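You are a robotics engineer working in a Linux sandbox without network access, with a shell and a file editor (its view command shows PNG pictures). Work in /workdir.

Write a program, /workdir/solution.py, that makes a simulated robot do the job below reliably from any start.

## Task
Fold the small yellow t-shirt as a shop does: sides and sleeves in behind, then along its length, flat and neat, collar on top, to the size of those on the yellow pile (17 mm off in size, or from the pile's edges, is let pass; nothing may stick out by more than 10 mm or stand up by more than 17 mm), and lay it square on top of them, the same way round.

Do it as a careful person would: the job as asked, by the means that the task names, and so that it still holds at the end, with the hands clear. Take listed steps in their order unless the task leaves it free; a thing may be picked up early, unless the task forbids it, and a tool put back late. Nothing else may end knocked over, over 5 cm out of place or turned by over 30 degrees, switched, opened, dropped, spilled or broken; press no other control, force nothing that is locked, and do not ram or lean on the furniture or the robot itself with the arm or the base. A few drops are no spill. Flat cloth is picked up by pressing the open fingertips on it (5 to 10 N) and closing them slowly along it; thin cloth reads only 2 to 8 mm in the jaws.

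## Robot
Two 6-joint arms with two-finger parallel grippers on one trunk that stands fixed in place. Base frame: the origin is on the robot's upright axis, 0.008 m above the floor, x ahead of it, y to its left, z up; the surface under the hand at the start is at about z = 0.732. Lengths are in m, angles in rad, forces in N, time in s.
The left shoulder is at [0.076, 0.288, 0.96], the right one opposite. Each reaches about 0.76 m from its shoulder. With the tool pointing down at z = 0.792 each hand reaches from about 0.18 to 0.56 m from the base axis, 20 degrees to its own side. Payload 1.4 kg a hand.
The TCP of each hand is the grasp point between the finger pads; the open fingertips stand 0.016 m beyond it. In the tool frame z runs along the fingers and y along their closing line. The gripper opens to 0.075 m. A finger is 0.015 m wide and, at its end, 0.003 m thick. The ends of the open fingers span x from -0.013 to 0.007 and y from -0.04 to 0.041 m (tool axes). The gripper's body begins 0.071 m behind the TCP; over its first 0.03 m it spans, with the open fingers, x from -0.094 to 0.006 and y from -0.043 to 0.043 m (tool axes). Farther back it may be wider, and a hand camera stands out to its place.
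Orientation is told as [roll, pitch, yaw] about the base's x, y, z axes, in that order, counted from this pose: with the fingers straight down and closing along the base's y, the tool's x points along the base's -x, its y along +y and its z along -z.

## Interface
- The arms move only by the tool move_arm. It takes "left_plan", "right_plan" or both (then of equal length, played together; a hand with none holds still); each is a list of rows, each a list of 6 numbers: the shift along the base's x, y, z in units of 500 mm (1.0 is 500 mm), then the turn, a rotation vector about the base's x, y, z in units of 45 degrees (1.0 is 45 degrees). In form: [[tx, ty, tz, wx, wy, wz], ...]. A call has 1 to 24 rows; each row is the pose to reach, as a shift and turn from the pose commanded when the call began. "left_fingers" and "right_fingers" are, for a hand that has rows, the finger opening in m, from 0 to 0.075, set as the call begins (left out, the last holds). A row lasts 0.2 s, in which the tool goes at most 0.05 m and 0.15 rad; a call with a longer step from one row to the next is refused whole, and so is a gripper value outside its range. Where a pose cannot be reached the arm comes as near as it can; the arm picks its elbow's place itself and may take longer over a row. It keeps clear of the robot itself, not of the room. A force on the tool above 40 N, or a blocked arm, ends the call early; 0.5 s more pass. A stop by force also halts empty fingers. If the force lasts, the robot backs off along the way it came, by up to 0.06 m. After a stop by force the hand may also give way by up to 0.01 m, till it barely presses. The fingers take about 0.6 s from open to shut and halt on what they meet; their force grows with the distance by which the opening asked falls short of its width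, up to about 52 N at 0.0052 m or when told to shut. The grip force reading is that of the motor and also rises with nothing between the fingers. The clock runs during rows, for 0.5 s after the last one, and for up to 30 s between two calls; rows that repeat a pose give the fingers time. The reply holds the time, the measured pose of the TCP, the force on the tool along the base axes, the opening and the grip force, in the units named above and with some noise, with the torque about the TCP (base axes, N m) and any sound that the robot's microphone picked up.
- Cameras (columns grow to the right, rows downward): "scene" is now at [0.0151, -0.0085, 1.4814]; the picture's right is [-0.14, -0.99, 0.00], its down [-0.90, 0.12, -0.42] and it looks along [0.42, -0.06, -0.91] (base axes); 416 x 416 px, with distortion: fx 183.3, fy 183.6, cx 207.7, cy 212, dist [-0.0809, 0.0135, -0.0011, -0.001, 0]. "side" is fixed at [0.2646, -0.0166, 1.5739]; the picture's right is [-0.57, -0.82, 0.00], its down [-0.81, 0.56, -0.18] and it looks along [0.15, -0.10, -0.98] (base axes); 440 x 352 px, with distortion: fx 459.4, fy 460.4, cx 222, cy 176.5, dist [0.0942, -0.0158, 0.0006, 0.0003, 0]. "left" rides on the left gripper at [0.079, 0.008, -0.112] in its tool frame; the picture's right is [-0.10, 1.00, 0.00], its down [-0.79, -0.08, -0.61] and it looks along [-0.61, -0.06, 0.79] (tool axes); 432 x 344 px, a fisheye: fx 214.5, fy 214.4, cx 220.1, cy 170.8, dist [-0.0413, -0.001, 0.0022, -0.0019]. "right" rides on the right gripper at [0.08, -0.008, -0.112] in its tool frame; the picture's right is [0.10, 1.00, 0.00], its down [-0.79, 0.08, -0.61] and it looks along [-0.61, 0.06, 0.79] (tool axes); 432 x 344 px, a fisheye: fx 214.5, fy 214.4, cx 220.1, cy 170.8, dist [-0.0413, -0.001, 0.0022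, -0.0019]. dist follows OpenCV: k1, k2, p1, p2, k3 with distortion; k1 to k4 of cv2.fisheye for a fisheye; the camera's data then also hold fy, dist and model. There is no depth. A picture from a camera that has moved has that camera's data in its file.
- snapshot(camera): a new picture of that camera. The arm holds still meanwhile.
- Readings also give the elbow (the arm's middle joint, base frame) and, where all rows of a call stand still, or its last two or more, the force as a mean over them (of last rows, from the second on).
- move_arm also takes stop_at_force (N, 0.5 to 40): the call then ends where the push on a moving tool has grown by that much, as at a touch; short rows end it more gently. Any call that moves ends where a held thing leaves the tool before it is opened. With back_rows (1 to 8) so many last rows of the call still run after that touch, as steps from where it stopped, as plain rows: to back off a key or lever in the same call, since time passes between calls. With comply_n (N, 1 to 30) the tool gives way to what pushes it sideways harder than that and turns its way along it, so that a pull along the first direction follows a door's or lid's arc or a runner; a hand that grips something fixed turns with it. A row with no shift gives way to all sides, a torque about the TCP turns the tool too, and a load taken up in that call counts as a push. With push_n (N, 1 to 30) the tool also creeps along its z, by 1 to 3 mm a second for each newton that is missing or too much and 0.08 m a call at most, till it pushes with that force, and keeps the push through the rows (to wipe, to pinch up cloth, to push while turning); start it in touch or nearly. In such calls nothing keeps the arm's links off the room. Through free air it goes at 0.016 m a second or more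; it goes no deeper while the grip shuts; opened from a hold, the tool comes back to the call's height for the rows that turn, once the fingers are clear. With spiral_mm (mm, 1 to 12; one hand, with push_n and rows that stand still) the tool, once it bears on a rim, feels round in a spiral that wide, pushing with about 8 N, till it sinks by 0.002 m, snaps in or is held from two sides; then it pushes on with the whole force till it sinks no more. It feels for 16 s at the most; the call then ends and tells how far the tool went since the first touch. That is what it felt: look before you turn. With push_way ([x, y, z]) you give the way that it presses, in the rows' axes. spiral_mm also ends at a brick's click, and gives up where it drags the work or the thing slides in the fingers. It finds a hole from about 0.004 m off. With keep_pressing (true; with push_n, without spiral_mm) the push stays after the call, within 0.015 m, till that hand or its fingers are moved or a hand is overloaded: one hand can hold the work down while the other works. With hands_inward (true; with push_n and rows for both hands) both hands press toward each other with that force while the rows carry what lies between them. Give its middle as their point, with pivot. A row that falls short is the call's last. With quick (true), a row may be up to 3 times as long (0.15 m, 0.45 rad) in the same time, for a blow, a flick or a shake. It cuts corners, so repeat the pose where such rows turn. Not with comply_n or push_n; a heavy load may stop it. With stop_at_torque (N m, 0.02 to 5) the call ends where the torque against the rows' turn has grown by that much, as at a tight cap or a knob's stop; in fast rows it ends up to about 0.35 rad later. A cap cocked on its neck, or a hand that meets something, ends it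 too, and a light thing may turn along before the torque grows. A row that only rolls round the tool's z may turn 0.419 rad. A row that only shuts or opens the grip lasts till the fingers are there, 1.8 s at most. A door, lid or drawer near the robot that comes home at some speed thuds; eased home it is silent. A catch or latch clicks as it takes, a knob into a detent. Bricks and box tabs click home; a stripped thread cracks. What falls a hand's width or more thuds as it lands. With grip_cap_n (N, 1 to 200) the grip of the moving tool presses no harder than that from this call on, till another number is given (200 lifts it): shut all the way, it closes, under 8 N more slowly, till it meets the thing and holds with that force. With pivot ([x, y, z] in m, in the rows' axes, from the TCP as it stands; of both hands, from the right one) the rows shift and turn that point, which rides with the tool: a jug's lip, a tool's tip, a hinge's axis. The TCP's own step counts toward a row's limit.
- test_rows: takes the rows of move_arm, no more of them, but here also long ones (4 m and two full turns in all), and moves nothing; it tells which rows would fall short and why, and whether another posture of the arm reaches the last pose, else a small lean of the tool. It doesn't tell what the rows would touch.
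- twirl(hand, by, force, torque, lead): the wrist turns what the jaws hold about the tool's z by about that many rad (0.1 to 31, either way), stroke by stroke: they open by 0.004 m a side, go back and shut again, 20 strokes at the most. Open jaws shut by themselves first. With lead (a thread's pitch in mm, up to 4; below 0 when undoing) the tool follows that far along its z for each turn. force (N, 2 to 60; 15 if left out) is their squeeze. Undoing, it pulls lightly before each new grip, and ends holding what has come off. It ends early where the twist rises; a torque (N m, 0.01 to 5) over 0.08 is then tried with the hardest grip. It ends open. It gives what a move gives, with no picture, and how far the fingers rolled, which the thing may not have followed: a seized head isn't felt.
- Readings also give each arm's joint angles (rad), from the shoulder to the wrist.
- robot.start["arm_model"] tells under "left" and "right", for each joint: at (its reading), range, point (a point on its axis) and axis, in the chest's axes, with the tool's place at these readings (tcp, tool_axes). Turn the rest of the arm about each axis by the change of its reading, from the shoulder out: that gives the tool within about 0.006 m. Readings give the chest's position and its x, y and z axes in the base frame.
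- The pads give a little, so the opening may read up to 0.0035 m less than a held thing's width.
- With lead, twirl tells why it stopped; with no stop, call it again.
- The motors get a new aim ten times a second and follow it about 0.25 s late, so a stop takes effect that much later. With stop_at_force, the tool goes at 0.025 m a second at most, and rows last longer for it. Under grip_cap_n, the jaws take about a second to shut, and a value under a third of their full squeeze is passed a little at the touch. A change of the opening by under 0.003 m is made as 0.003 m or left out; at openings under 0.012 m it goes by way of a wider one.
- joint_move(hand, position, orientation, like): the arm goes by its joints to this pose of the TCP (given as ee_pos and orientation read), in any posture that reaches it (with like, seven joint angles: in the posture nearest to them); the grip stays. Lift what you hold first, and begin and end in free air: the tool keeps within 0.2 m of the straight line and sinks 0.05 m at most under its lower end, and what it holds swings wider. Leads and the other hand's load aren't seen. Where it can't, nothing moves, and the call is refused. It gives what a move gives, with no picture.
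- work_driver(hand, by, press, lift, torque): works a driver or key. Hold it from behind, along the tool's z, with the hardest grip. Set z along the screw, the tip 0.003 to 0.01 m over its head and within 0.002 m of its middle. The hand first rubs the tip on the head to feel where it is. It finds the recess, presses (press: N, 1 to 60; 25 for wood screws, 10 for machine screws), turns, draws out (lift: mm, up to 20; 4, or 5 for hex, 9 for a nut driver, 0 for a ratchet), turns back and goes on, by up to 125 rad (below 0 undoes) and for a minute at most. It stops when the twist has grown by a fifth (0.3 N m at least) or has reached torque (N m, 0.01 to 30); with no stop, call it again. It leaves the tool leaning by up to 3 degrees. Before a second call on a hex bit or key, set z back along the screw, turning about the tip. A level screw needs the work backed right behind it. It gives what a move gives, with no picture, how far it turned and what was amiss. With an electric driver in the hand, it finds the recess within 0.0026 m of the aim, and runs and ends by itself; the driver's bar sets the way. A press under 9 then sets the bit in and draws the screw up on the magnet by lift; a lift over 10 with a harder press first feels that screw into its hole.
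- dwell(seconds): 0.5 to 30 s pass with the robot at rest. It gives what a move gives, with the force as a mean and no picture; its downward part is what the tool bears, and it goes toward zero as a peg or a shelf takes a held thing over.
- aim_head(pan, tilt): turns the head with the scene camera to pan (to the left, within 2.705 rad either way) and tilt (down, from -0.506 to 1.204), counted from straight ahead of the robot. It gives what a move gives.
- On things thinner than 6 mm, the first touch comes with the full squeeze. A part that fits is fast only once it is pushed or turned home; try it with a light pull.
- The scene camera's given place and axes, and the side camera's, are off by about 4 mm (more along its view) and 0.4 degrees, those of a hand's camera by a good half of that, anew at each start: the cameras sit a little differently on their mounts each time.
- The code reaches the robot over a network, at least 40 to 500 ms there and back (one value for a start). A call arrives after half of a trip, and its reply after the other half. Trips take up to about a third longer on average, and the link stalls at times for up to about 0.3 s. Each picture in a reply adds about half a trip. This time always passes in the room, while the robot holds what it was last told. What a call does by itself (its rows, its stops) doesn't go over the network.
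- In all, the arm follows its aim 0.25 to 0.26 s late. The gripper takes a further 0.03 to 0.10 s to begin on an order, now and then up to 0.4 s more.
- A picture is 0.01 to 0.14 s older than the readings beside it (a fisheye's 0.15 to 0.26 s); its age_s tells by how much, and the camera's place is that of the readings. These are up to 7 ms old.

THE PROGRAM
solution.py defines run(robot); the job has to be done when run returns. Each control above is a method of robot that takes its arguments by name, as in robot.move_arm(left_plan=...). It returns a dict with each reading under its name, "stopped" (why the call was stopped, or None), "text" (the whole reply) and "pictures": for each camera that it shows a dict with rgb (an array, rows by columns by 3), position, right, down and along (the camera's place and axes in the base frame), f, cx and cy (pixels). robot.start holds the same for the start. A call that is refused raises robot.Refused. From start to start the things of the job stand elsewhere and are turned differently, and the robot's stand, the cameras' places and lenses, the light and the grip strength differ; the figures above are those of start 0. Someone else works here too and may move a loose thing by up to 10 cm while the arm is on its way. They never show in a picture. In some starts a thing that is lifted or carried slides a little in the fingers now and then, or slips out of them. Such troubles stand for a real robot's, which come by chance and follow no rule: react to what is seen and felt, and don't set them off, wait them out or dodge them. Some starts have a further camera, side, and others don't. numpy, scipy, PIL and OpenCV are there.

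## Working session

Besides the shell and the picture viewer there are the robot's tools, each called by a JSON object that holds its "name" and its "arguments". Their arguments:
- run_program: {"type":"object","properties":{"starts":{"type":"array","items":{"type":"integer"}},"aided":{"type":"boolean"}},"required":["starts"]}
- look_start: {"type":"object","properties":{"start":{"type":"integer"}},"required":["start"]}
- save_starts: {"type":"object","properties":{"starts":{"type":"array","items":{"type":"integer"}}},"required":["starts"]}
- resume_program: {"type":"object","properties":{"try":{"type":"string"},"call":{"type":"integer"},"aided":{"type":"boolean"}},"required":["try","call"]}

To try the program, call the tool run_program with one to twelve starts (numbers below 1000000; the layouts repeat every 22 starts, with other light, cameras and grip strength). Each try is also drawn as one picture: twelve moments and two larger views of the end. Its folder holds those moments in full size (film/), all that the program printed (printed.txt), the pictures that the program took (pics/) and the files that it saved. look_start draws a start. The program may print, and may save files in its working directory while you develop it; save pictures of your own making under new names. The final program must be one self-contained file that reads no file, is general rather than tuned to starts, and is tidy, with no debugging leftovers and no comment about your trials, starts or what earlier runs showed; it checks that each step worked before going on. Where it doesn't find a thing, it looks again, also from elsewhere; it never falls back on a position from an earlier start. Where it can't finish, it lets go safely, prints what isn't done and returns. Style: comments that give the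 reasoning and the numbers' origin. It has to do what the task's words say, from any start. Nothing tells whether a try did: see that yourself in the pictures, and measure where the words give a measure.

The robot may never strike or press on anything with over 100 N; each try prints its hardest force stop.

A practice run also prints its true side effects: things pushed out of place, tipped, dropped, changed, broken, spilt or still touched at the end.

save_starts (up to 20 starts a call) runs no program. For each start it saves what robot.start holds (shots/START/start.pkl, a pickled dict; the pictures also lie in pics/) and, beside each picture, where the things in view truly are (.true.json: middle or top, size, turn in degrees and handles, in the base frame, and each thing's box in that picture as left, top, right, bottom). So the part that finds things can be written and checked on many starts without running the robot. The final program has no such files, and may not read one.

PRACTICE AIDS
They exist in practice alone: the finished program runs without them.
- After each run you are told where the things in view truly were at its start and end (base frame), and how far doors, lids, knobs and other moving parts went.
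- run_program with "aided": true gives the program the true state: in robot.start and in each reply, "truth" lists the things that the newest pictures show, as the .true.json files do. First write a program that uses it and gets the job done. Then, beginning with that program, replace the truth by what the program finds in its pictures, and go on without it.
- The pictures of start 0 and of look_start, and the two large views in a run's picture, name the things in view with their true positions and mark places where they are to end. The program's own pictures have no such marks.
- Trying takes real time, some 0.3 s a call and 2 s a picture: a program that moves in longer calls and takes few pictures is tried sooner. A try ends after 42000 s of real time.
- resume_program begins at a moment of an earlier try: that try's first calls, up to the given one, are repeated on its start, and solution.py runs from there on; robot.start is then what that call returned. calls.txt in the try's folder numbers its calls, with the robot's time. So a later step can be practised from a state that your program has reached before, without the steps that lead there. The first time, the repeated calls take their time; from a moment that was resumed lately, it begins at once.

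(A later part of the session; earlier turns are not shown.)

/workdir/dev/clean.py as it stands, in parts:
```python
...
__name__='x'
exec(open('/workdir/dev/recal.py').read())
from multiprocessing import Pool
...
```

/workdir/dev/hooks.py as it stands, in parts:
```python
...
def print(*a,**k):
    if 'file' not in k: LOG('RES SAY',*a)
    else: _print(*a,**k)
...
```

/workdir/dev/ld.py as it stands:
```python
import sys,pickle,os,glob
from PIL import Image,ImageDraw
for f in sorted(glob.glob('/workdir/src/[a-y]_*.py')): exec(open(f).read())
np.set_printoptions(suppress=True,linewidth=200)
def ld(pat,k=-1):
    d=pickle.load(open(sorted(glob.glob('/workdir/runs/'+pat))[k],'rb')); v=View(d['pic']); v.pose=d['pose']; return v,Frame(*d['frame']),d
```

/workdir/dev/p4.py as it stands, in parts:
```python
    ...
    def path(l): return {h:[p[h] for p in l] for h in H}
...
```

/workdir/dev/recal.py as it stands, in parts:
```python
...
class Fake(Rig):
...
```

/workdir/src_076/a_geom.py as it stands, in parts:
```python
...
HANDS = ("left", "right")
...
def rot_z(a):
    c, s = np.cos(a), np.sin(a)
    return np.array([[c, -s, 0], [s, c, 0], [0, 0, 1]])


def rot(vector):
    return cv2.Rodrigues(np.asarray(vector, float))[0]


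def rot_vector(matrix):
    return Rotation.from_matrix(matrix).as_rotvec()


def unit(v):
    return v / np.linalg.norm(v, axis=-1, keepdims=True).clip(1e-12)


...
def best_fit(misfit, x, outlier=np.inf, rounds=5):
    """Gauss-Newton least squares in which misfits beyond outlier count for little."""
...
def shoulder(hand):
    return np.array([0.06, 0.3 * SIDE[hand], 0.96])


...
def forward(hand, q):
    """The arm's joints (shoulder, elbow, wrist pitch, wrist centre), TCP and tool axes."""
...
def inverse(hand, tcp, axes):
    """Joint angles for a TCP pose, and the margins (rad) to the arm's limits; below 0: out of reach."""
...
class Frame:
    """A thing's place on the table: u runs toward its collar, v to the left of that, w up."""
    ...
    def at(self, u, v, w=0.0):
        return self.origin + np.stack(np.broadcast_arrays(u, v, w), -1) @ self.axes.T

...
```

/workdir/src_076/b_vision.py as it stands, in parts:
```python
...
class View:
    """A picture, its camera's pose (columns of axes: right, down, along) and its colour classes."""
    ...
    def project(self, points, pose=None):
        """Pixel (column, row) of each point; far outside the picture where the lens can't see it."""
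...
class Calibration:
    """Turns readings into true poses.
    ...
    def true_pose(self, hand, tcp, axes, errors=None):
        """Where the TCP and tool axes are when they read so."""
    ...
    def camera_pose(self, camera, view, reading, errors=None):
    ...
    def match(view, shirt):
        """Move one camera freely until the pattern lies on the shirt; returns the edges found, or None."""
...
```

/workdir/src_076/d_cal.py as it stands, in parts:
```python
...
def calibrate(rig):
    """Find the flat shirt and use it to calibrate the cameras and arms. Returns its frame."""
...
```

```bash
cd /workdir && cat > dev/s40.py <<'E'
exec(open('/workdir/dev/ld.py').read())
np.set_printoptions(precision=2)
ALL={}
for d in sorted(glob.glob('/workdir/runs/079_start*')):
    D=pickle.load(open(d+'/far.pkl','rb')); cal=Calibration(); cal.errors=D['errors']; F=Frame(*D['F']); print(d); ALL[d]=[]
    for k,(h,m,pitch,pic,rd,ja,el) in enumerate(D['out']):
        if k%13==0: print(h,(cal.errors[h][6:]*1e3).round().astype(int))
        v=View(pic); p,A=v.pose=cal.camera_pose(h,v,rd); tip=cal.true_pose(h,*rd)[0]; q,mm=inverse(h,*rd)
        e=cal.match(v,F)
        if e is None: print(m,'none'); continue
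        local,found,across=e; ALL[d].append((h,(v.lens|{'rgb':None},v.told),rd,e))
        def mis(x): R=rot(x[3:]); return np.r_[np.sum((v.project(F.at(*local.T),(tip+x[:3]+R@(p-tip),R@A))-found)*across,1),x[3:]/0.003]
        x,r=best_fit(mis,np.zeros(6))
        print('%.2f %.2f p%.2f n%d %.2f %.2f'%(m,mm[-1],pitch,len(r),mis(np.zeros(6)).std(),r.std()),(np.r_[x[:3]@rot_z(q[0]),x[3:]@rot_z(q[0])]*1e3).round().astype(int),*((q,np.array(ja)) if '13' in d and k<6 else ()))
pickle.dump(ALL,open('/workdir/state/far.pkl','wb'))
E
python3 dev/s40.py
```

```text
/workdir/runs/079_start0
left [ 23   5   2  -3  -9  -2  11  48  23 -24 -29  16]
0.80 0.80 p0.30 n125 0.52 0.30 [ 0  1 -1 -1  0  3]
0.50 0.52 p0.30 n145 0.79 0.35 [-2  0 -1  1  1  1]
0.30 0.31 p0.30 n149 1.46 0.38 [-4  0 -1  1  1  2]
0.20 0.21 p0.30 n152 2.59 0.42 [-7  0 -1  0  3  3]
0.10 0.11 p0.30 n151 4.26 0.46 [-11  -1  -1   1   4   5]
0.05 0.05 p0.30 n153 5.68 0.51 [-15  -1  -1   1   6   8]
0.05 0.05 p0.65 n129 5.18 0.64 [-15   1  -2   0   5  11]
0.10 0.09 p0.65 n129 4.25 0.55 [-12   1  -3  -1   4   9]
0.15 0.15 p0.65 n133 3.27 0.52 [-9  1 -3 -1  3  7]
0.20 0.19 p0.65 n135 2.49 0.48 [-7  1 -3 -1  3  5]
0.30 0.28 p0.65 n144 1.53 0.44 [-4  1 -3  0  1  3]
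0.50 0.50 p0.65 n152 1.61 0.41 [-2  3 -3  1  2  5]
0.80 0.80 p0.65 n131 2.00 0.42 [ 1  3 -4  3  5  6]
right [  4  -3  -4  -3 -16 -11  17   7  -9  38 -30   9]
0.80 0.78 p0.30 n140 0.54 0.38 [ 0  0 -2  3  0 -3]
0.50 0.49 p0.30 n134 0.60 0.35 [ 1  1 -3  3  2 -3]
0.30 0.29 p0.30 n142 0.57 0.37 [ 0  1 -2  3  2 -2]
0.20 0.20 p0.30 n142 0.56 0.37 [ 0  1 -3  3  2 -3]
0.10 0.10 p0.30 n141 0.58 0.36 [ 0  1 -3  4  2 -3]
0.05 0.05 p0.30 n139 0.55 0.36 [ 0  1 -3  3  1 -2]
0.05 0.05 p0.65 n95 0.72 0.52 [ 0 -2 -3  5  3 -4]
0.10 0.09 p0.65 n97 0.83 0.50 [ 0 -2 -4  5  4 -4]
0.15 0.15 p0.65 n95 0.83 0.50 [ 0 -2 -4  6  4 -4]
0.20 0.21 p0.65 n102 0.82 0.50 [ 0 -2 -4  6  3 -4]
0.30 0.30 p0.65 n108 0.86 0.50 [ 0 -2 -4  6  3 -5]
0.50 0.49 p0.65 n112 0.83 0.47 [ 0 -2 -4  5  2 -5]
0.80 0.80 p0.65 n121 0.98 0.45 [ 0 -2 -4  4  2 -5]
/workdir/runs/079_start13
left [-22  -3   2  17  -2  21   0  -4 -87 -37  51  14]
0.80 0.80 p0.30 n162 0.92 0.40 [ 2 -2 -2 -4 -2  2] [-0.45  0.65  1.37  0.82  0.03  1.21] [ 0.45  0.65  0.    1.37  0.82  1.6  -1.21]
0.50 0.50 p0.30 n166 1.08 0.44 [ 3 -1 -3 -4  0  3] [-0.44  0.79  1.13  0.92  0.03  1.21] [ 0.44  0.79  0.    1.13  0.93  1.6  -1.21]
0.30 0.29 p0.30 n160 2.81 0.40 [ 7  3 -4 -6 -1  7] [-0.44  0.91  0.91  1.02  0.03  1.22] [ 0.43  0.91  0.    0.92  1.02  1.6  -1.22]
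0.20 0.19 p0.30 n164 4.10 0.44 [10  6 -5 -7 -1 11] [-0.44  0.98  0.79  1.07  0.03  1.22] [ 0.44  0.98  0.    0.79  1.07  1.6  -1.22]
0.10 0.09 p0.30 n161 5.94 0.55 [13 11 -6 -8  0 15] [-0.43  1.07  0.61  1.16  0.03  1.22] [ 0.43  1.07  0.    0.61  1.16  1.6  -1.22]
0.05 0.03 p0.30 n159 7.42 0.61 [16 14 -6 -9  0 17] [-0.43  1.15  0.47  1.23  0.03  1.22] [ 0.43  1.14  0.    0.48  1.22  1.6  -1.22]
0.05 0.05 p0.65 n105 7.15 0.89 [ 13  16  -5 -10   1  17]
0.10 0.10 p0.65 n108 6.21 0.85 [ 11  13  -5 -10   0  16]
0.15 0.14 p0.65 n112 5.29 0.80 [  9  12  -5 -10  -1  15]
0.20 0.20 p0.65 n118 4.26 0.79 [  7   9  -5 -11  -2  15]
0.30 0.29 p0.65 n128 3.06 0.69 [  5   7  -4 -10  -3  13]
0.50 0.48 p0.65 n138 1.35 0.57 [  2   1  -4 -11  -3   9]
0.80 0.79 p0.65 n146 1.20 0.48 [  1  -1  -4 -10  -4   7]
right [ 25   1  -5  11 -20   8  22  12  77 -22  -1  14]
0.80 0.81 p0.30 n146 0.91 0.38 [-2  1 -2  1 -2  0]
0.50 0.51 p0.30 n144 1.79 0.38 [-5  0 -2  1 -1 -2]
0.30 0.30 p0.30 n153 3.86 0.43 [-10  -1  -3   1   2  -4]
0.20 0.21 p0.30 n153 4.98 0.46 [-13  -2  -4   1   3  -7]
0.10 0.10 p0.30 n150 6.54 0.51 [-17  -3  -5   1   5 -10]
0.05 0.04 p0.30 n149 7.93 0.61 [-21  -5  -6   1   7 -13]
0.05 0.05 p0.65 n89 5.40 0.88 [-20  -7  -9   6   6 -15]
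0.10 0.10 p0.65 n91 4.61 0.85 [-18  -6  -9   6   7 -15]
0.15 0.14 p0.65 n91 4.16 0.78 [-16  -6  -8   5   6 -13]
0.20 0.20 p0.65 n93 3.79 0.70 [-14  -4  -8   5   5 -12]
0.30 0.29 p0.65 n97 3.06 0.66 [-11  -4  -7   5   5 -10]
0.50 0.50 p0.65 n110 2.07 0.59 [-7 -3 -3  0  1 -8]
0.80 0.79 p0.65 n125 1.00 0.44 [-3 -1 -2 -1  0 -4]
/workdir/runs/079_start15
left [ 13  -5  -3   2 -10  -7  11   1  44  43 -32  16]
0.80 0.80 p0.30 n108 0.57 0.32 [ 1 -1 -2 -2 -3  0]
0.50 0.48 p0.30 n131 0.57 0.33 [ 1 -1 -2 -2 -3  0]
0.30 0.29 p0.30 n133 0.54 0.30 [ 1 -1 -3 -2 -3  0]
0.20 0.19 p0.30 n138 0.61 0.33 [ 0 -1 -3 -2 -3  1]
0.10 0.09 p0.30 n129 2.30 0.41 [-4  3 -4 -3 -1  9]
0.05 0.04 p0.30 n129 3.92 0.57 [-7  7 -4 -2  0 14]
0.05 0.05 p0.65 n141 4.51 0.73 [-8 10 -5 -5 -1 20]
0.10 0.10 p0.65 n142 3.22 0.57 [-5  7 -5 -4 -1 15]
0.15 0.15 p0.65 n142 2.03 0.45 [-3  4 -5 -4 -1 10]
0.20 0.20 p0.65 n145 1.34 0.40 [-2  2 -5 -4 -2  7]
0.30 0.30 p0.65 n147 1.16 0.35 [-1  1 -5 -3 -2  6]
0.50 0.49 p0.65 n142 1.24 0.35 [ 0  1 -4 -2 -1  7]
0.80 0.77 p0.65 n126 1.30 0.31 [ 0  1 -3 -1 -2  6]
right [-13  -1  -1   1 -24   1  25   2 -69  -6 -12   9]
0.80 0.80 p0.30 n159 0.79 0.47 [ 1  1 -1  4  0  0]
0.50 0.49 p0.30 n151 0.67 0.46 [ 0  1 -3  3  2 -1]
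0.30 0.29 p0.30 n147 0.71 0.48 [ 0  1 -3  3  3 -2]
0.20 0.19 p0.30 n144 0.71 0.54 [ 1  1 -5  4  6 -2]
0.10 0.10 p0.30 n141 1.39 0.61 [ 4  0 -8  4  9 -3]
0.05 0.05 p0.30 n132 2.24 0.58 [  6  -1 -10   6   9  -1]
0.05 0.04 p0.65 n68 3.50 0.68 [ 2 -8 -5  3  6 -6]
0.10 0.09 p0.65 n69 2.65 0.59 [ 0 -7 -4  3  6 -6]
0.15 0.14 p0.65 n74 1.90 0.54 [ 0 -5 -3  2  5 -5]
0.20 0.19 p0.65 n73 1.21 0.49 [-2 -5 -1  2  5 -5]
0.30 0.29 p0.65 n76 0.77 0.44 [-3 -3  0  1  4 -3]
0.50 0.50 p0.65 n88 0.71 0.52 [ 0 -1 -3  5  2 -3]
0.80 0.80 p0.65 n115 0.76 0.50 [ 0 -2 -3  4  2 -4]
/workdir/runs/079_start6
left [ -2   3  -1   2 -11   0  12   5 -31 -10 -23  11]
0.80 0.80 p0.30 n153 0.52 0.41 [ 0  0 -1 -3 -1  3]
0.50 0.49 p0.30 n151 0.48 0.35 [ 0  0 -2 -4 -1  2]
0.30 0.29 p0.30 n147 0.46 0.33 [ 0  0 -2 -4  0  2]
0.20 0.20 p0.30 n154 0.49 0.34 [ 0  0 -2 -4  1  3]
0.10 0.10 p0.30 n153 0.49 0.33 [ 0  1 -2 -5  0  3]
0.05 0.05 p0.30 n155 0.49 0.34 [ 0  0 -2 -5  1  3]
0.05 0.05 p0.65 n119 1.43 0.56 [-2  4 -4 -7  3  7]
0.10 0.10 p0.65 n118 1.04 0.52 [-1  3 -3 -7  1  6]
0.15 0.15 p0.65 n120 1.04 0.51 [-1  3 -3 -7  1  6]
0.20 0.20 p0.65 n120 1.06 0.51 [-1  3 -3 -7  1  7]
0.30 0.29 p0.65 n124 0.98 0.48 [-1  3 -3 -6  0  6]
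0.50 0.50 p0.65 n130 1.12 0.50 [-1  3 -3 -6  0  6]
0.80 0.80 p0.65 n138 1.07 0.43 [-1  3 -3 -6  0  6]
right [-12   1   1   1 -21  -2  31  -7 -58  -8   6  13]
0.80 0.81 p0.30 n102 0.65 0.34 [ 0  2 -1  2  0  0]
0.50 0.51 p0.30 n103 0.67 0.31 [ 1  2 -1  2  0  1]
0.30 0.31 p0.30 n109 0.72 0.29 [ 1  2 -2  3  1  0]
0.20 0.20 p0.30 n112 0.78 0.31 [ 1  3 -2  2  0  0]
0.10 0.12 p0.30 n111 0.58 0.32 [ 1  2 -3  2  2  0]
0.05 0.06 p0.30 n132 1.07 0.36 [ 2  2 -5  2  2 -1]
0.05 0.07 p0.65 n156 1.79 0.40 [ 3 -2 -7  2  8 -4]
0.10 0.11 p0.65 n144 1.63 0.37 [ 1 -1 -6  1  7 -4]
0.15 0.15 p0.65 n145 1.20 0.33 [ 0 -1 -4  0  5 -4]
0.20 0.21 p0.65 n140 1.11 0.33 [ 0  0 -4  0  5 -4]
0.30 0.31 p0.65 n130 1.15 0.31 [ 0  0 -4 -1  5 -4]
0.50 0.50 p0.65 n116 1.32 0.34 [ 0 -1 -4 -1  4 -4]
0.80 0.82 p0.65 n113 1.33 0.44 [ 0  0 -3 -3  5 -5]
```

```bash
cd /workdir && cat > dev/s41.py <<'E'
exec(open('/workdir/dev/ld.py').read())
def mkview(l): v=View.__new__(View); v.lens,v.told=l; v.pose=v.told; return v
ALL=pickle.load(open('/workdir/state/far.pkl','rb'))
for d in ALL:
    if d.endswith('t6'): continue
    D=pickle.load(open(d+'/far.pkl','rb')); cal=Calibration(); cal.errors=D['errors']; F=Frame(*D['F']); print(d)
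    for k,(h,v,rd,(local,found,across)) in enumerate(ALL[d]):
        if k%13==0: print(h,(cal.errors[h][6:]*1e3).round().astype(int))
        if k%13>5: continue
        v=mkview(v); p,A=cal.camera_pose(h,v,rd); tip,ax=cal.true_pose(h,*rd); q,mm=inverse(h,*rd)
        def mis(x): R=rot(x[3:]); return np.sum((v.project(F.at(*local.T),(tip+x[:3]+R@(p-tip),R@A))-found)*across,1)
        x,r=best_fit(mis,np.zeros(6)); t,a=tip+x[:3],rot(x[3:])@ax; Z=rot_z(q[0])
        I=lambda z:(z*1e3).round().astype(int)
        print('%.2f %.2f'%(mm[-1],r.std()),'res',I(np.r_[x[:3]@Z,x[3:]@Z]),'tot',I(np.r_[(t-rd[0])@Z,rot_vector(a@rd[1].T)@Z]),'dq',I(inverse(h,t,a)[0]-q))
E
python3 dev/s41.py
```

```text
/workdir/runs/079_start0
left [ 23   5   2  -3  -9  -2  11  48  23 -24 -29  16]
0.80 0.28 res [ 0  1 -2 -2  1  4] tot [ -3   9 -17 -33  74  23] dq [ 30  80 -89  83 -32  -2]
0.52 0.35 res [-2  0 -1  1  1  2] tot [ -3   8 -17 -29  74  21] dq [  25   88 -112   98  -28   -4]
0.31 0.38 res [-4  0 -1  1  1  2] tot [ -4   9 -17 -29  74  22] dq [  25  101 -142  116  -28   -5]
0.21 0.40 res [-7  0 -2 -1  4  4] tot [ -6   8 -17 -31  77  23] dq [  23  108 -158  127  -29   -8]
0.11 0.41 res [-11  -1  -2   0   6   7] tot [ -9   7 -18 -31  79  27] dq [  22  111 -167  136  -28  -12]
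0.05 0.41 res [-15  -1  -2  -2   8  11] tot [-13   7 -18 -32  81  30] dq [  22  108 -164  137  -28  -16]
right [  4  -3  -4  -3 -16 -11  17   7  -9  38 -30   9]
0.78 0.36 res [ 1  0 -2  4  1 -4] tot [  5  -4 -10  25   3  26] dq [-18  28 -10 -15  36 -35]
0.49 0.31 res [ 1  1 -3  5  4 -4] tot [  5  -3 -11  25   5  26] dq [-16  34 -22  -7  37 -33]
0.29 0.34 res [ 1  1 -3  5  3 -3] tot [  5  -4 -11  26   5  27] dq [-17  34 -25  -4  38 -35]
0.20 0.33 res [ 1  0 -3  6  4 -4] tot [  5  -4 -12  26   5  26] dq [-17  39 -34   0  38 -34]
0.10 0.31 res [ 1  0 -4  7  3 -4] tot [  5  -4 -12  28   4  26] dq [-18  45 -47   6  39 -34]
0.05 0.33 res [ 0  1 -3  6  2 -3] tot [  5  -4 -12  26   4  27] dq [-17  55 -68  16  38 -34]
/workdir/runs/079_start13
left [-22  -3   2  17  -2  21   0  -4 -87 -37  51  14]
0.80 0.38 res [ 2 -1 -2 -5 -2  3] tot [  6  -7   4  -6 -88 -37] dq [ -11  -61  104 -132  -14   23]
0.50 0.42 res [ 3 -1 -3 -5  0  4] tot [  8  -6   3  -7 -86 -36] dq [  -8  -61  116 -140  -15   25]
0.29 0.29 res [ 7  4 -4 -8 -1  9] tot [ 11  -1   2  -9 -87 -31] dq [   3  -57  117 -148  -20   30]
0.19 0.24 res [ 10   7  -6 -10   0  13] tot [ 14   2   0 -10 -85 -27] dq [  10  -46  104 -144  -22   31]
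0.09 0.24 res [ 13  11  -7 -12   2  18] tot [ 17   7  -1 -12 -84 -21] dq [  19  -32   86 -138  -25   33]
0.03 0.22 res [ 16  15  -8 -13   2  21] tot [ 20  10  -2 -13 -84 -18] dq [  25  -19   64 -130  -27   36]
right [ 25   1  -5  11 -20   8  22  12  77 -22  -1  14]
0.81 0.38 res [-2  1 -2  2 -2  0] tot [  1  -4 -12 -13  87   4] dq [  -4   98 -129  117  -11  -11]
0.51 0.37 res [-5  0 -2  2 -1 -2] tot [ -1  -4 -13 -13  88   2] dq [  -5  104 -148  131  -11   -9]
0.30 0.40 res [-10  -1  -4   3   2  -6] tot [ -6  -5 -15 -12  92  -2] dq [  -7  101 -144  134  -11   -7]
0.21 0.39 res [-13  -3  -5   3   5  -9] tot [ -9  -7 -15 -12  94  -5] dq [  -9  100 -143  137  -12   -6]
0.10 0.37 res [-17  -4  -6   2   8 -13] tot [-13  -8 -17 -13  97  -9] dq [ -10  102 -146  142  -12   -5]
0.04 0.41 res [-21  -5  -7   2  10 -16] tot [-16  -9 -18 -12 100 -12] dq [ -13   98 -138  140  -12   -4]
/workdir/runs/079_start15
left [ 13  -5  -3   2 -10  -7  11   1  44  43 -32  16]
0.80 0.27 res [ 0 -1 -2 -3 -7  1] tot [ 2  5 -8 36 40 36] dq [ -5  62 -76  56  46 -30]
0.48 0.30 res [ 0 -1 -2 -2 -7  0] tot [ 1  4 -8 38 40 36] dq [ -7  70 -96  68  48 -31]
0.29 0.27 res [ 0 -1 -3 -3 -5  0] tot [ 2  4 -8 36 42 36] dq [  -6   91 -140   93   47  -31]
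0.19 0.30 res [ 0 -1 -3 -3 -5  1] tot [ 1  3 -9 36 42 37] dq [  -7  109 -177  111   47  -32]
0.09 0.27 res [-4  4 -4 -5 -2 12] tot [ -3   8 -10  34  45  47] dq [   2  134 -228  141   45  -33]
0.04 0.31 res [-8  7 -4 -3  1 18] tot [ -6  12 -10  35  48  54] dq [   9  140 -242  151   47  -34]
right [-13  -1  -1   1 -24   1  25   2 -69  -6 -12   9]
0.80 0.45 res [ 1  1 -2  7  0  0] tot [  4   1   1  -4 -66  11] dq [   2  -42   84 -107   -1   -9]
0.49 0.45 res [ 1  1 -3  5  4 -1] tot [  4   1   0  -6 -62  10] dq [   3  -49  103 -117   -4   -8]
0.29 0.46 res [ 0  1 -4  4  5 -2] tot [  3   1   0  -7 -61   9] dq [   3  -61  131 -131   -5   -8]
0.19 0.49 res [ 2  0 -6  6  8 -3] tot [  5   0  -3  -5 -58   8] dq [   1  -57  132 -134   -2   -8]
0.10 0.51 res [ 5  0 -9  5 14 -4] tot [  7   0  -6  -6 -52   7] dq [   0  -46  127 -133   -4   -8]
0.05 0.45 res [  7  -1 -12   8  14  -3] tot [ 10  -1  -9  -3 -52   8] dq [  -2  -45  137 -144    1  -11]
```

```bash
cd /workdir && ls runs/*_start0/pics -d | while read d; do echo $d $(ls $d | grep -c _left.png); done | tr '\n' ' '; cat > dev/s42.py <<'E'
__name__='x'
import sys
exec(open('/workdir/dev/recal.py').read())
def NOTE(*a): pass
OUT={}
so=Calibration.solve
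for s,run in ((13,'019'),(6,'019'),(15,'019'),(0,'019')):
    d=f'/workdir/runs/{run}_start{s}'
    if not os.path.exists(d): continue
    rig=Fake(d)
    def solve(c,shots,F):
        r=so(c,shots,F); P=lambda v:(v.lens|{'rgb':None},v.told)
        OUT[s]=dict(shots=[(a,P(v),b,e) for a,v,b,e in shots],tips=[(h,P(v),e,f) for h,v,e,f in c.fingertips],errors=c.errors,S=np.r_[r[0].origin,r[0].yaw]); return r
    Calibration.solve=solve
    def disturbed(*a): return False
    try: calibrate(rig)
    except Exception as e: print(repr(e))
    print(s,len(OUT[s]['shots']))
pickle.dump(OUT,open('/workdir/state/shots079.pkl','wb'))
E
time python3 dev/s42.py
```

```text
runs/019_start0/pics 9 runs/029_start0/pics 1 runs/030_start0/pics 1 runs/031_start0/pics 1 runs/034_start0/pics 1 runs/041_start0/pics 1 runs/042_start0/pics 3 runs/044_start0/pics 1 runs/047_start0/pics 1 runs/079_start0/pics 14 13 19
6 19
15 19
0 19
real	0m7.354s
user	0m9.980s
sys	0m0.152s
```

```bash
cd /workdir && cat > dev/s43.py <<'E'
exec(open('/workdir/dev/ld.py').read())
np.set_printoptions(precision=1)
def mkview(l): v=View.__new__(View); v.lens,v.told=l; v.pose=v.told; return v
FAR=pickle.load(open('/workdir/state/far.pkl','rb')); SH=pickle.load(open('/workdir/state/shots079.pkl','rb'))
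def jac(hand,q):
    _,t,a=forward(hand,q); cols=[]
    for s in 1e-6*np.eye(6):
        _,t2,a2=forward(hand,q+s); M=a2@a.T; cols.append(np.r_[t2-t,M[2,1],M[0,2],M[1,0]]/1e-6)
    return np.array(cols).T
CACHE={}
def tp_task(hand,tcp,axes,e):
    q=inverse(hand,tcp,axes)[0]; J,mt,ma=forward(hand,q); sag=e[17]*np.sin(q[4])*np.cos(q[1]+q[2]+q[3])
    _,t,a=forward(hand,q+e[11:17]+[0,0,0,0,sag,0])
    pull=abs(e[6:9]@unit(J[2]-J[0]))+1e-9
    k=min(1.0,(0.15+e[19])*0.258*np.sin((q[2]-0.24)/2)/pull)
    R=rot(k*e[[9,10,18]]); t=shoulder(hand)+k*e[6:9]+R@(t-shoulder(hand))
    return tcp+t-mt,R@a@ma.T@axes
def tp_joint(hand,tcp,axes,e):
    q=inverse(hand,tcp,axes)[0]; J,mt,ma=forward(hand,q); sag=e[17]*np.sin(q[4])*np.cos(q[1]+q[2]+q[3])
    key=(hand,q.tobytes())
    if key not in CACHE: CACHE[key]=np.linalg.inv(jac(hand,q))
    w=e[[9,10,18]]; dq=CACHE[key]@np.r_[e[6:9]+np.cross(w,mt-shoulder(hand)),w]
    dq*=min(1,(0.15+e[19])/(abs(dq).max()+1e-9))
    _,t,a=forward(hand,q+e[11:17]+[0,0,0,0,sag,0]+dq)
    return tcp+t-mt,a@ma.T@axes
def tp_old(hand,tcp,axes,e): return Calibration.true_pose(None,hand,tcp,axes,e)
def solve(T,extra,tp,S=None,rounds=8):
    shots=[(c,mkview(v),r,e) for c,v,r,e in T['shots']+extra]; tips=[(h,mkview(v),e,f) for h,v,e,f in T['tips']]
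    parts={'scene':slice(4,10),'left':slice(10,30),'right':slice(30,50)}
    spread=np.array(Calibration.HEAD_SPREAD+2*(S or Calibration.ARM_SPREAD+[0.02,0.03]))
    def one(x,shot):
        c,v,rd,(local,found,across)=shot; e=x[parts[c]]; p,A=v.told
        if c in HANDS: t,a=tp(c,*rd,e); R=a@rd[1].T; p,A=t+R@(p-rd[0]),R@A
        return np.sum((v.project(Frame(*x[:4]).at(*local.T),(p+A@e[:3],A@rot(e[3:6])))-found)*across,1)
    def f(x):
        rows=[(2.0 if s[0]=='scene' else 0.4)*one(x,s) for s in shots]
        for h,v,ends,found in tips:
            e,(p,A)=x[parts[h]],v.told; rows.append((v.project(ends,(p+A@e[:3],A@rot(e[3:6])))-found).ravel())
        return np.concatenate(rows+[x[4:]/spread])
    E=T['errors']; x,r=best_fit(f,np.r_[T['S'],E['scene'],E['left'],0,0,E['right'],0,0],rounds=rounds)
    return x,r,lambda sh:np.array([np.sqrt(np.mean(one(x,(c,mkview(v),r,e))**2)) for c,v,r,e in sh])
if __name__=='__main__':
  for s,T in SH.items():
    far=FAR[f'/workdir/runs/079_start{s}']
    for tp in (tp_task,tp_joint):
        x,r,rms=solve(T,far,tp,rounds=5); print(s,tp.__name__,'chi %.0f'%(r@r),'cal',rms(T['shots'][3:]).mean().round(2))
        for k in (0,1): print('   ',(x[16+20*k:30+20*k]*1e3).round().astype(int),rms(far[13*k:13*k+13]))
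E
time python3 dev/s43.py
```

```text
13 tp_task chi 548 cal 0.7
    [ -20    0    4    7   -5   36   12    4 -101  -34   39   10  -25  -20] [0.5 0.6 0.6 0.6 0.5 0.5 0.6 0.6 0.7 0.7 0.7 0.6 0.7]
    [ 22   1  -5  12 -22 -18  21  17  72 -19   2  20  21  -7] [0.6 0.5 0.6 0.5 0.5 0.6 0.7 0.9 0.8 0.7 0.8 0.7 0.9]
13 tp_joint chi 577 cal 0.71
    [ -18    0    6    9   -2   34    9    9 -106  -32   38    9  -27  -37] [0.5 0.6 0.5 0.5 0.5 0.6 0.6 0.6 0.7 0.6 0.7 0.6 0.7]
    [ 23   0  -4  12 -22 -19  18  20  70 -20   3  18  22 -11] [0.7 0.7 0.7 0.6 0.6 0.6 0.7 0.9 0.8 0.7 0.8 0.8 0.8]
6 tp_task chi 504 cal 0.68
    [ -2   0  -2   2 -18   0  21   2 -30 -13 -24  19   2   0] [0.5 0.5 0.6 0.6 0.4 0.5 1.  0.7 0.7 0.7 0.6 0.8 0.7]
    [-14   5   1  -3 -21  -2  29   0 -63  -5   8  17 -12  -5] [0.6 0.8 0.9 0.9 0.9 0.7 0.6 0.7 0.6 0.7 0.7 0.8 0.9]
6 tp_joint chi 503 cal 0.68
    [ -2   0  -1   1 -19   1  22   3 -31 -13 -23  19   3   0] [0.5 0.5 0.6 0.6 0.4 0.5 1.  0.7 0.7 0.7 0.6 0.8 0.7]
    [-13   5   4  -6 -18   0  24   8 -68  -6   8  16 -10 -35] [0.6 0.8 0.8 0.9 0.8 0.7 0.6 0.7 0.6 0.7 0.7 0.9 0.9]
15 tp_task chi 471 cal 0.65
    [  8  -6  -6  -3 -17  27  21   2  37  43 -35  18 -26 -33] [0.6 0.6 0.6 0.7 0.5 0.6 0.7 0.6 0.6 0.7 0.7 0.7 0.7]
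    [-14   0  -2   2 -28   1  34   1 -71  -5 -12  17   2   3] [0.7 0.6 0.7 0.7 0.6 0.6 0.7 0.6 0.6 0.6 0.6 0.7 0.9]
15 tp_joint chi 480 cal 0.65
    [  8  -6  -5  -3 -16  27  18   8  33  43 -34  17 -25 -33] [0.6 0.6 0.6 0.7 0.6 0.6 0.7 0.6 0.5 0.6 0.7 0.7 0.7]
    [-13   0   0   1 -25   2  28   9 -77  -5 -12  16   2 -19] [0.7 0.6 0.7 0.7 0.7 0.6 0.8 0.7 0.6 0.6 0.6 0.8 0.9]
0 tp_task chi 453 cal 0.66
    [ 18   5  -5  -3 -12  20  20   4  63 -24 -32  17 -14  -9] [0.4 0.5 0.4 0.5 0.5 0.4 0.6 0.5 0.5 0.5 0.6 0.7 0.9]
    [  4  -1  -2  -1 -19  -3  24   8 -11  39 -30  16 -11   0] [0.5 0.7 0.6 0.5 0.6 0.6 0.6 0.7 0.7 0.7 0.7 0.7 0.9]
0 tp_joint chi 462 cal 0.66
    [ 18   4  -6  -3 -13  22  19  10  59 -23 -31  19 -13  -9] [0.4 0.5 0.4 0.5 0.5 0.4 0.6 0.6 0.5 0.5 0.6 0.7 1. ]
    [  4  -1  -3   0 -19  -2  24  10 -13  40 -30  16  -9   0] [0.5 0.7 0.6 0.5 0.6 0.6 0.7 0.7 0.7 0.7 0.7 0.7 0.9]
real	0m17.434s
user	0m21.582s
sys	0m0.154s
```

```bash
cd /workdir && cat > dev/s44.py <<'E'
__name__='x'
exec(open('/workdir/dev/s43.py').read())
for s,T in SH.items():
    far=FAR[f'/workdir/runs/079_start{s}']
    for name,pick,cap in (('one',[4],0.03),('two',[4,9],0.03),('twoB',[3,7],0.03)):
        S=list(Calibration.ARM_SPREAD)+[0.02,cap]; S[11]=0.02
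        x,r,rms=solve(T,[far[13*k+i] for k in (0,1) for i in pick],tp_task,S,rounds=4); print(s,name,'chi %.0f'%(r@r),'cal',rms(T['shots'][3:]).mean().round(2))
        for k in (0,1): print('   ',(x[16+20*k:30+20*k]*1e3).round().astype(int),rms(far[13*k:13*k+13]))
E
python3 dev/s44.py; python3 - <<'E'
exec(open('/workdir/dev/ld.py').read())
D=pickle.load(open('/workdir/runs/079_start13/far.pkl','rb'))
for i in (3,4,7,9): h,m,p,pic,rd,*_=D['out'][i]; print(m,p,inverse(h,*rd)[0].round(2),rd[0])
Image.fromarray(np.vstack([np.hstack([pickle.load(open(f'/workdir/runs/079_start{s}/far.pkl','rb'))['out'][i][3]['rgb'] for i in (4,9,17,22)]) for s in (13,6)])).save('/tmp/a.png')
E
```

```text
13 one chi 282 cal 0.6
    [-20   2   2  -2  -9  33  15   3 -97 -31  41  16 -24 -28] [0.5 1.3 0.9 0.6 0.4 0.6 1.2 1.2 1.2 1.1 1.2 1.5 1.2]
    [ 24   1  -5  13 -21  -9  18  19  71 -22  -1  17  18   7] [0.9 0.5 0.6 0.5 0.5 0.6 1.4 1.6 1.5 1.2 1.3 1.1 1.3]
13 two chi 312 cal 0.6
    [-20   1   2   0 -10  34  15   1 -96 -32  39  15 -25 -29] [0.5 1.2 0.8 0.6 0.5 0.8 0.9 0.8 0.8 0.8 0.9 1.3 1.1]
    [ 24   1  -5  13 -23 -13  21  18  72 -21  -1  18  20   9] [0.9 0.5 0.6 0.6 0.6 0.6 1.  1.2 1.  0.8 0.9 0.9 1.3]
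13 twoB chi 316 cal 0.6
    [-19   2   3   0 -10  36  14  -1 -92 -32  40  16 -27 -30] [0.6 1.1 0.8 0.7 0.6 0.9 0.8 0.7 0.8 0.8 1.  1.3 1.2]
    [ 24   1  -4  13 -23 -16  20  17  74 -22   0  19  25   9] [0.9 0.5 0.7 0.7 0.8 0.9 0.7 0.8 0.8 0.7 0.8 0.9 1.4]
6 one chi 195 cal 0.55
    [ -2   3  -2   1 -13  -1  15   4 -31 -10 -22  13  -1   0] [0.5 0.5 0.5 0.5 0.4 0.5 1.4 1.  1.1 1.1 1.  1.2 1.1]
    [-12   1   0   1 -20  15  29  -8 -55  -8   7  12 -18 -12] [0.7 0.8 0.9 0.9 0.4 1.  2.2 1.9 1.4 1.3 1.3 1.5 1.4]
6 two chi 237 cal 0.57
    [ -2   2  -2   2 -14   0  15   5 -32 -11 -22  15   0   0] [0.5 0.6 0.6 0.6 0.5 0.5 1.2 0.9 0.8 0.9 0.8 0.9 0.9]
    [-13   2  -1  -2 -19  14  28  -9 -56  -8   8  11 -20  -8] [0.8 1.  1.1 1.1 0.4 1.  2.1 1.6 1.1 0.9 0.9 1.1 1.1]
6 twoB chi 236 cal 0.56
    [ -2   2   0   2 -13   1  15   2 -28 -11 -22  14   1   0] [0.5 0.5 0.5 0.5 0.5 0.5 1.2 0.9 0.9 0.9 0.9 1.  1. ]
    [-12   2   2   8 -29  -6  42  -7 -59  -8   6  17   4  -4] [0.6 0.7 0.8 0.9 1.2 2.2 0.7 0.7 1.1 1.3 1.3 1.4 1.5]
15 one chi 216 cal 0.55
    [ 12  -5  -1  -4 -14  19  19   6  36  44 -31  18 -24  24] [0.5 0.6 0.6 0.7 0.4 0.7 1.6 1.4 1.3 1.5 1.2 1.2 1.2]
    [-13  -1   0   3 -28   6  30   1 -70  -6 -13  11  -4  -6] [0.8 0.9 0.9 0.8 0.6 0.8 1.4 1.1 0.9 0.7 0.9 0.8 0.9]
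15 two chi 237 cal 0.56
    [ 11  -5  -1  -2 -11  13  15  11  29  44 -31  16 -17 -12] [0.5 0.6 0.6 1.3 0.6 1.  2.1 1.4 0.8 0.7 1.2 1.2 1.1]
    [-13  -1  -2   3 -29   7  30   1 -69  -6 -13  12  -3 -15] [0.8 0.9 0.8 0.8 0.6 0.8 1.4 1.  0.8 0.7 0.8 0.9 0.9]
15 twoB chi 241 cal 0.56
    [ 12  -5  -2  -8 -19  31  26   1  40  44 -31  20 -38  21] [0.5 0.5 0.5 0.6 1.2 2.1 0.9 0.5 0.9 1.4 1.2 1.2 1.2]
    [-14  -1   0   3 -29   0  29  -1 -66  -6 -12  14   1  -9] [0.7 0.8 0.8 0.8 0.6 0.7 0.9 0.7 0.6 0.7 0.8 0.9 1. ]
0 one chi 236 cal 0.57
    [ 19   5  -6  -6 -15  15  23  -2  70 -23 -30  18 -13  19] [0.4 0.5 0.6 0.8 0.5 0.6 0.8 0.8 0.8 0.9 1.1 1.  1.3]
    [  3  -2  -2  -1 -18  -6  20   5  -7  37 -31  10  -6   0] [0.6 0.7 0.6 0.6 0.5 0.6 1.  1.  1.  1.  1.1 1.  1.2]
0 two chi 259 cal 0.58
    [ 19   5  -5  -6 -15  17  23   1  66 -23 -30  18 -14   6] [0.4 0.5 0.6 0.5 0.5 0.5 0.7 0.7 0.6 0.6 0.8 1.  1.2]
    [  3  -2  -2  -2 -18  -6  20   6  -8  38 -31  12  -6   0] [0.6 0.8 0.6 0.6 0.6 0.6 0.8 0.8 0.9 0.8 0.9 0.9 1. ]
0 twoB chi 256 cal 0.58
    [ 19   5  -5  -6 -16  21  23   0  68 -23 -30  19 -19   8] [0.4 0.5 0.6 0.5 0.6 0.7 0.7 0.5 0.5 0.6 0.8 1.1 1.4]
    [  3  -2  -1  -2 -17  -6  20   6  -8  38 -31  11  -6   0] [0.6 0.8 0.7 0.6 0.6 0.7 0.8 0.8 0.8 0.8 0.9 0.8 1. ]
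0.2 0.3 [-0.44  0.98  0.79  1.07  0.03  1.22] [0.5751 0.1111 0.8849]
0.1 0.3 [-0.43  1.07  0.61  1.16  0.03  1.22] [0.5857 0.1074 0.8853]
0.1 0.65 [-0.48  1.16  0.63  0.71  0.05  1.64] [0.6681 0.04   0.8816]
0.2 0.65 [-0.48  1.08  0.8   0.63  0.05  1.64] [0.6586 0.0436 0.8814]
```

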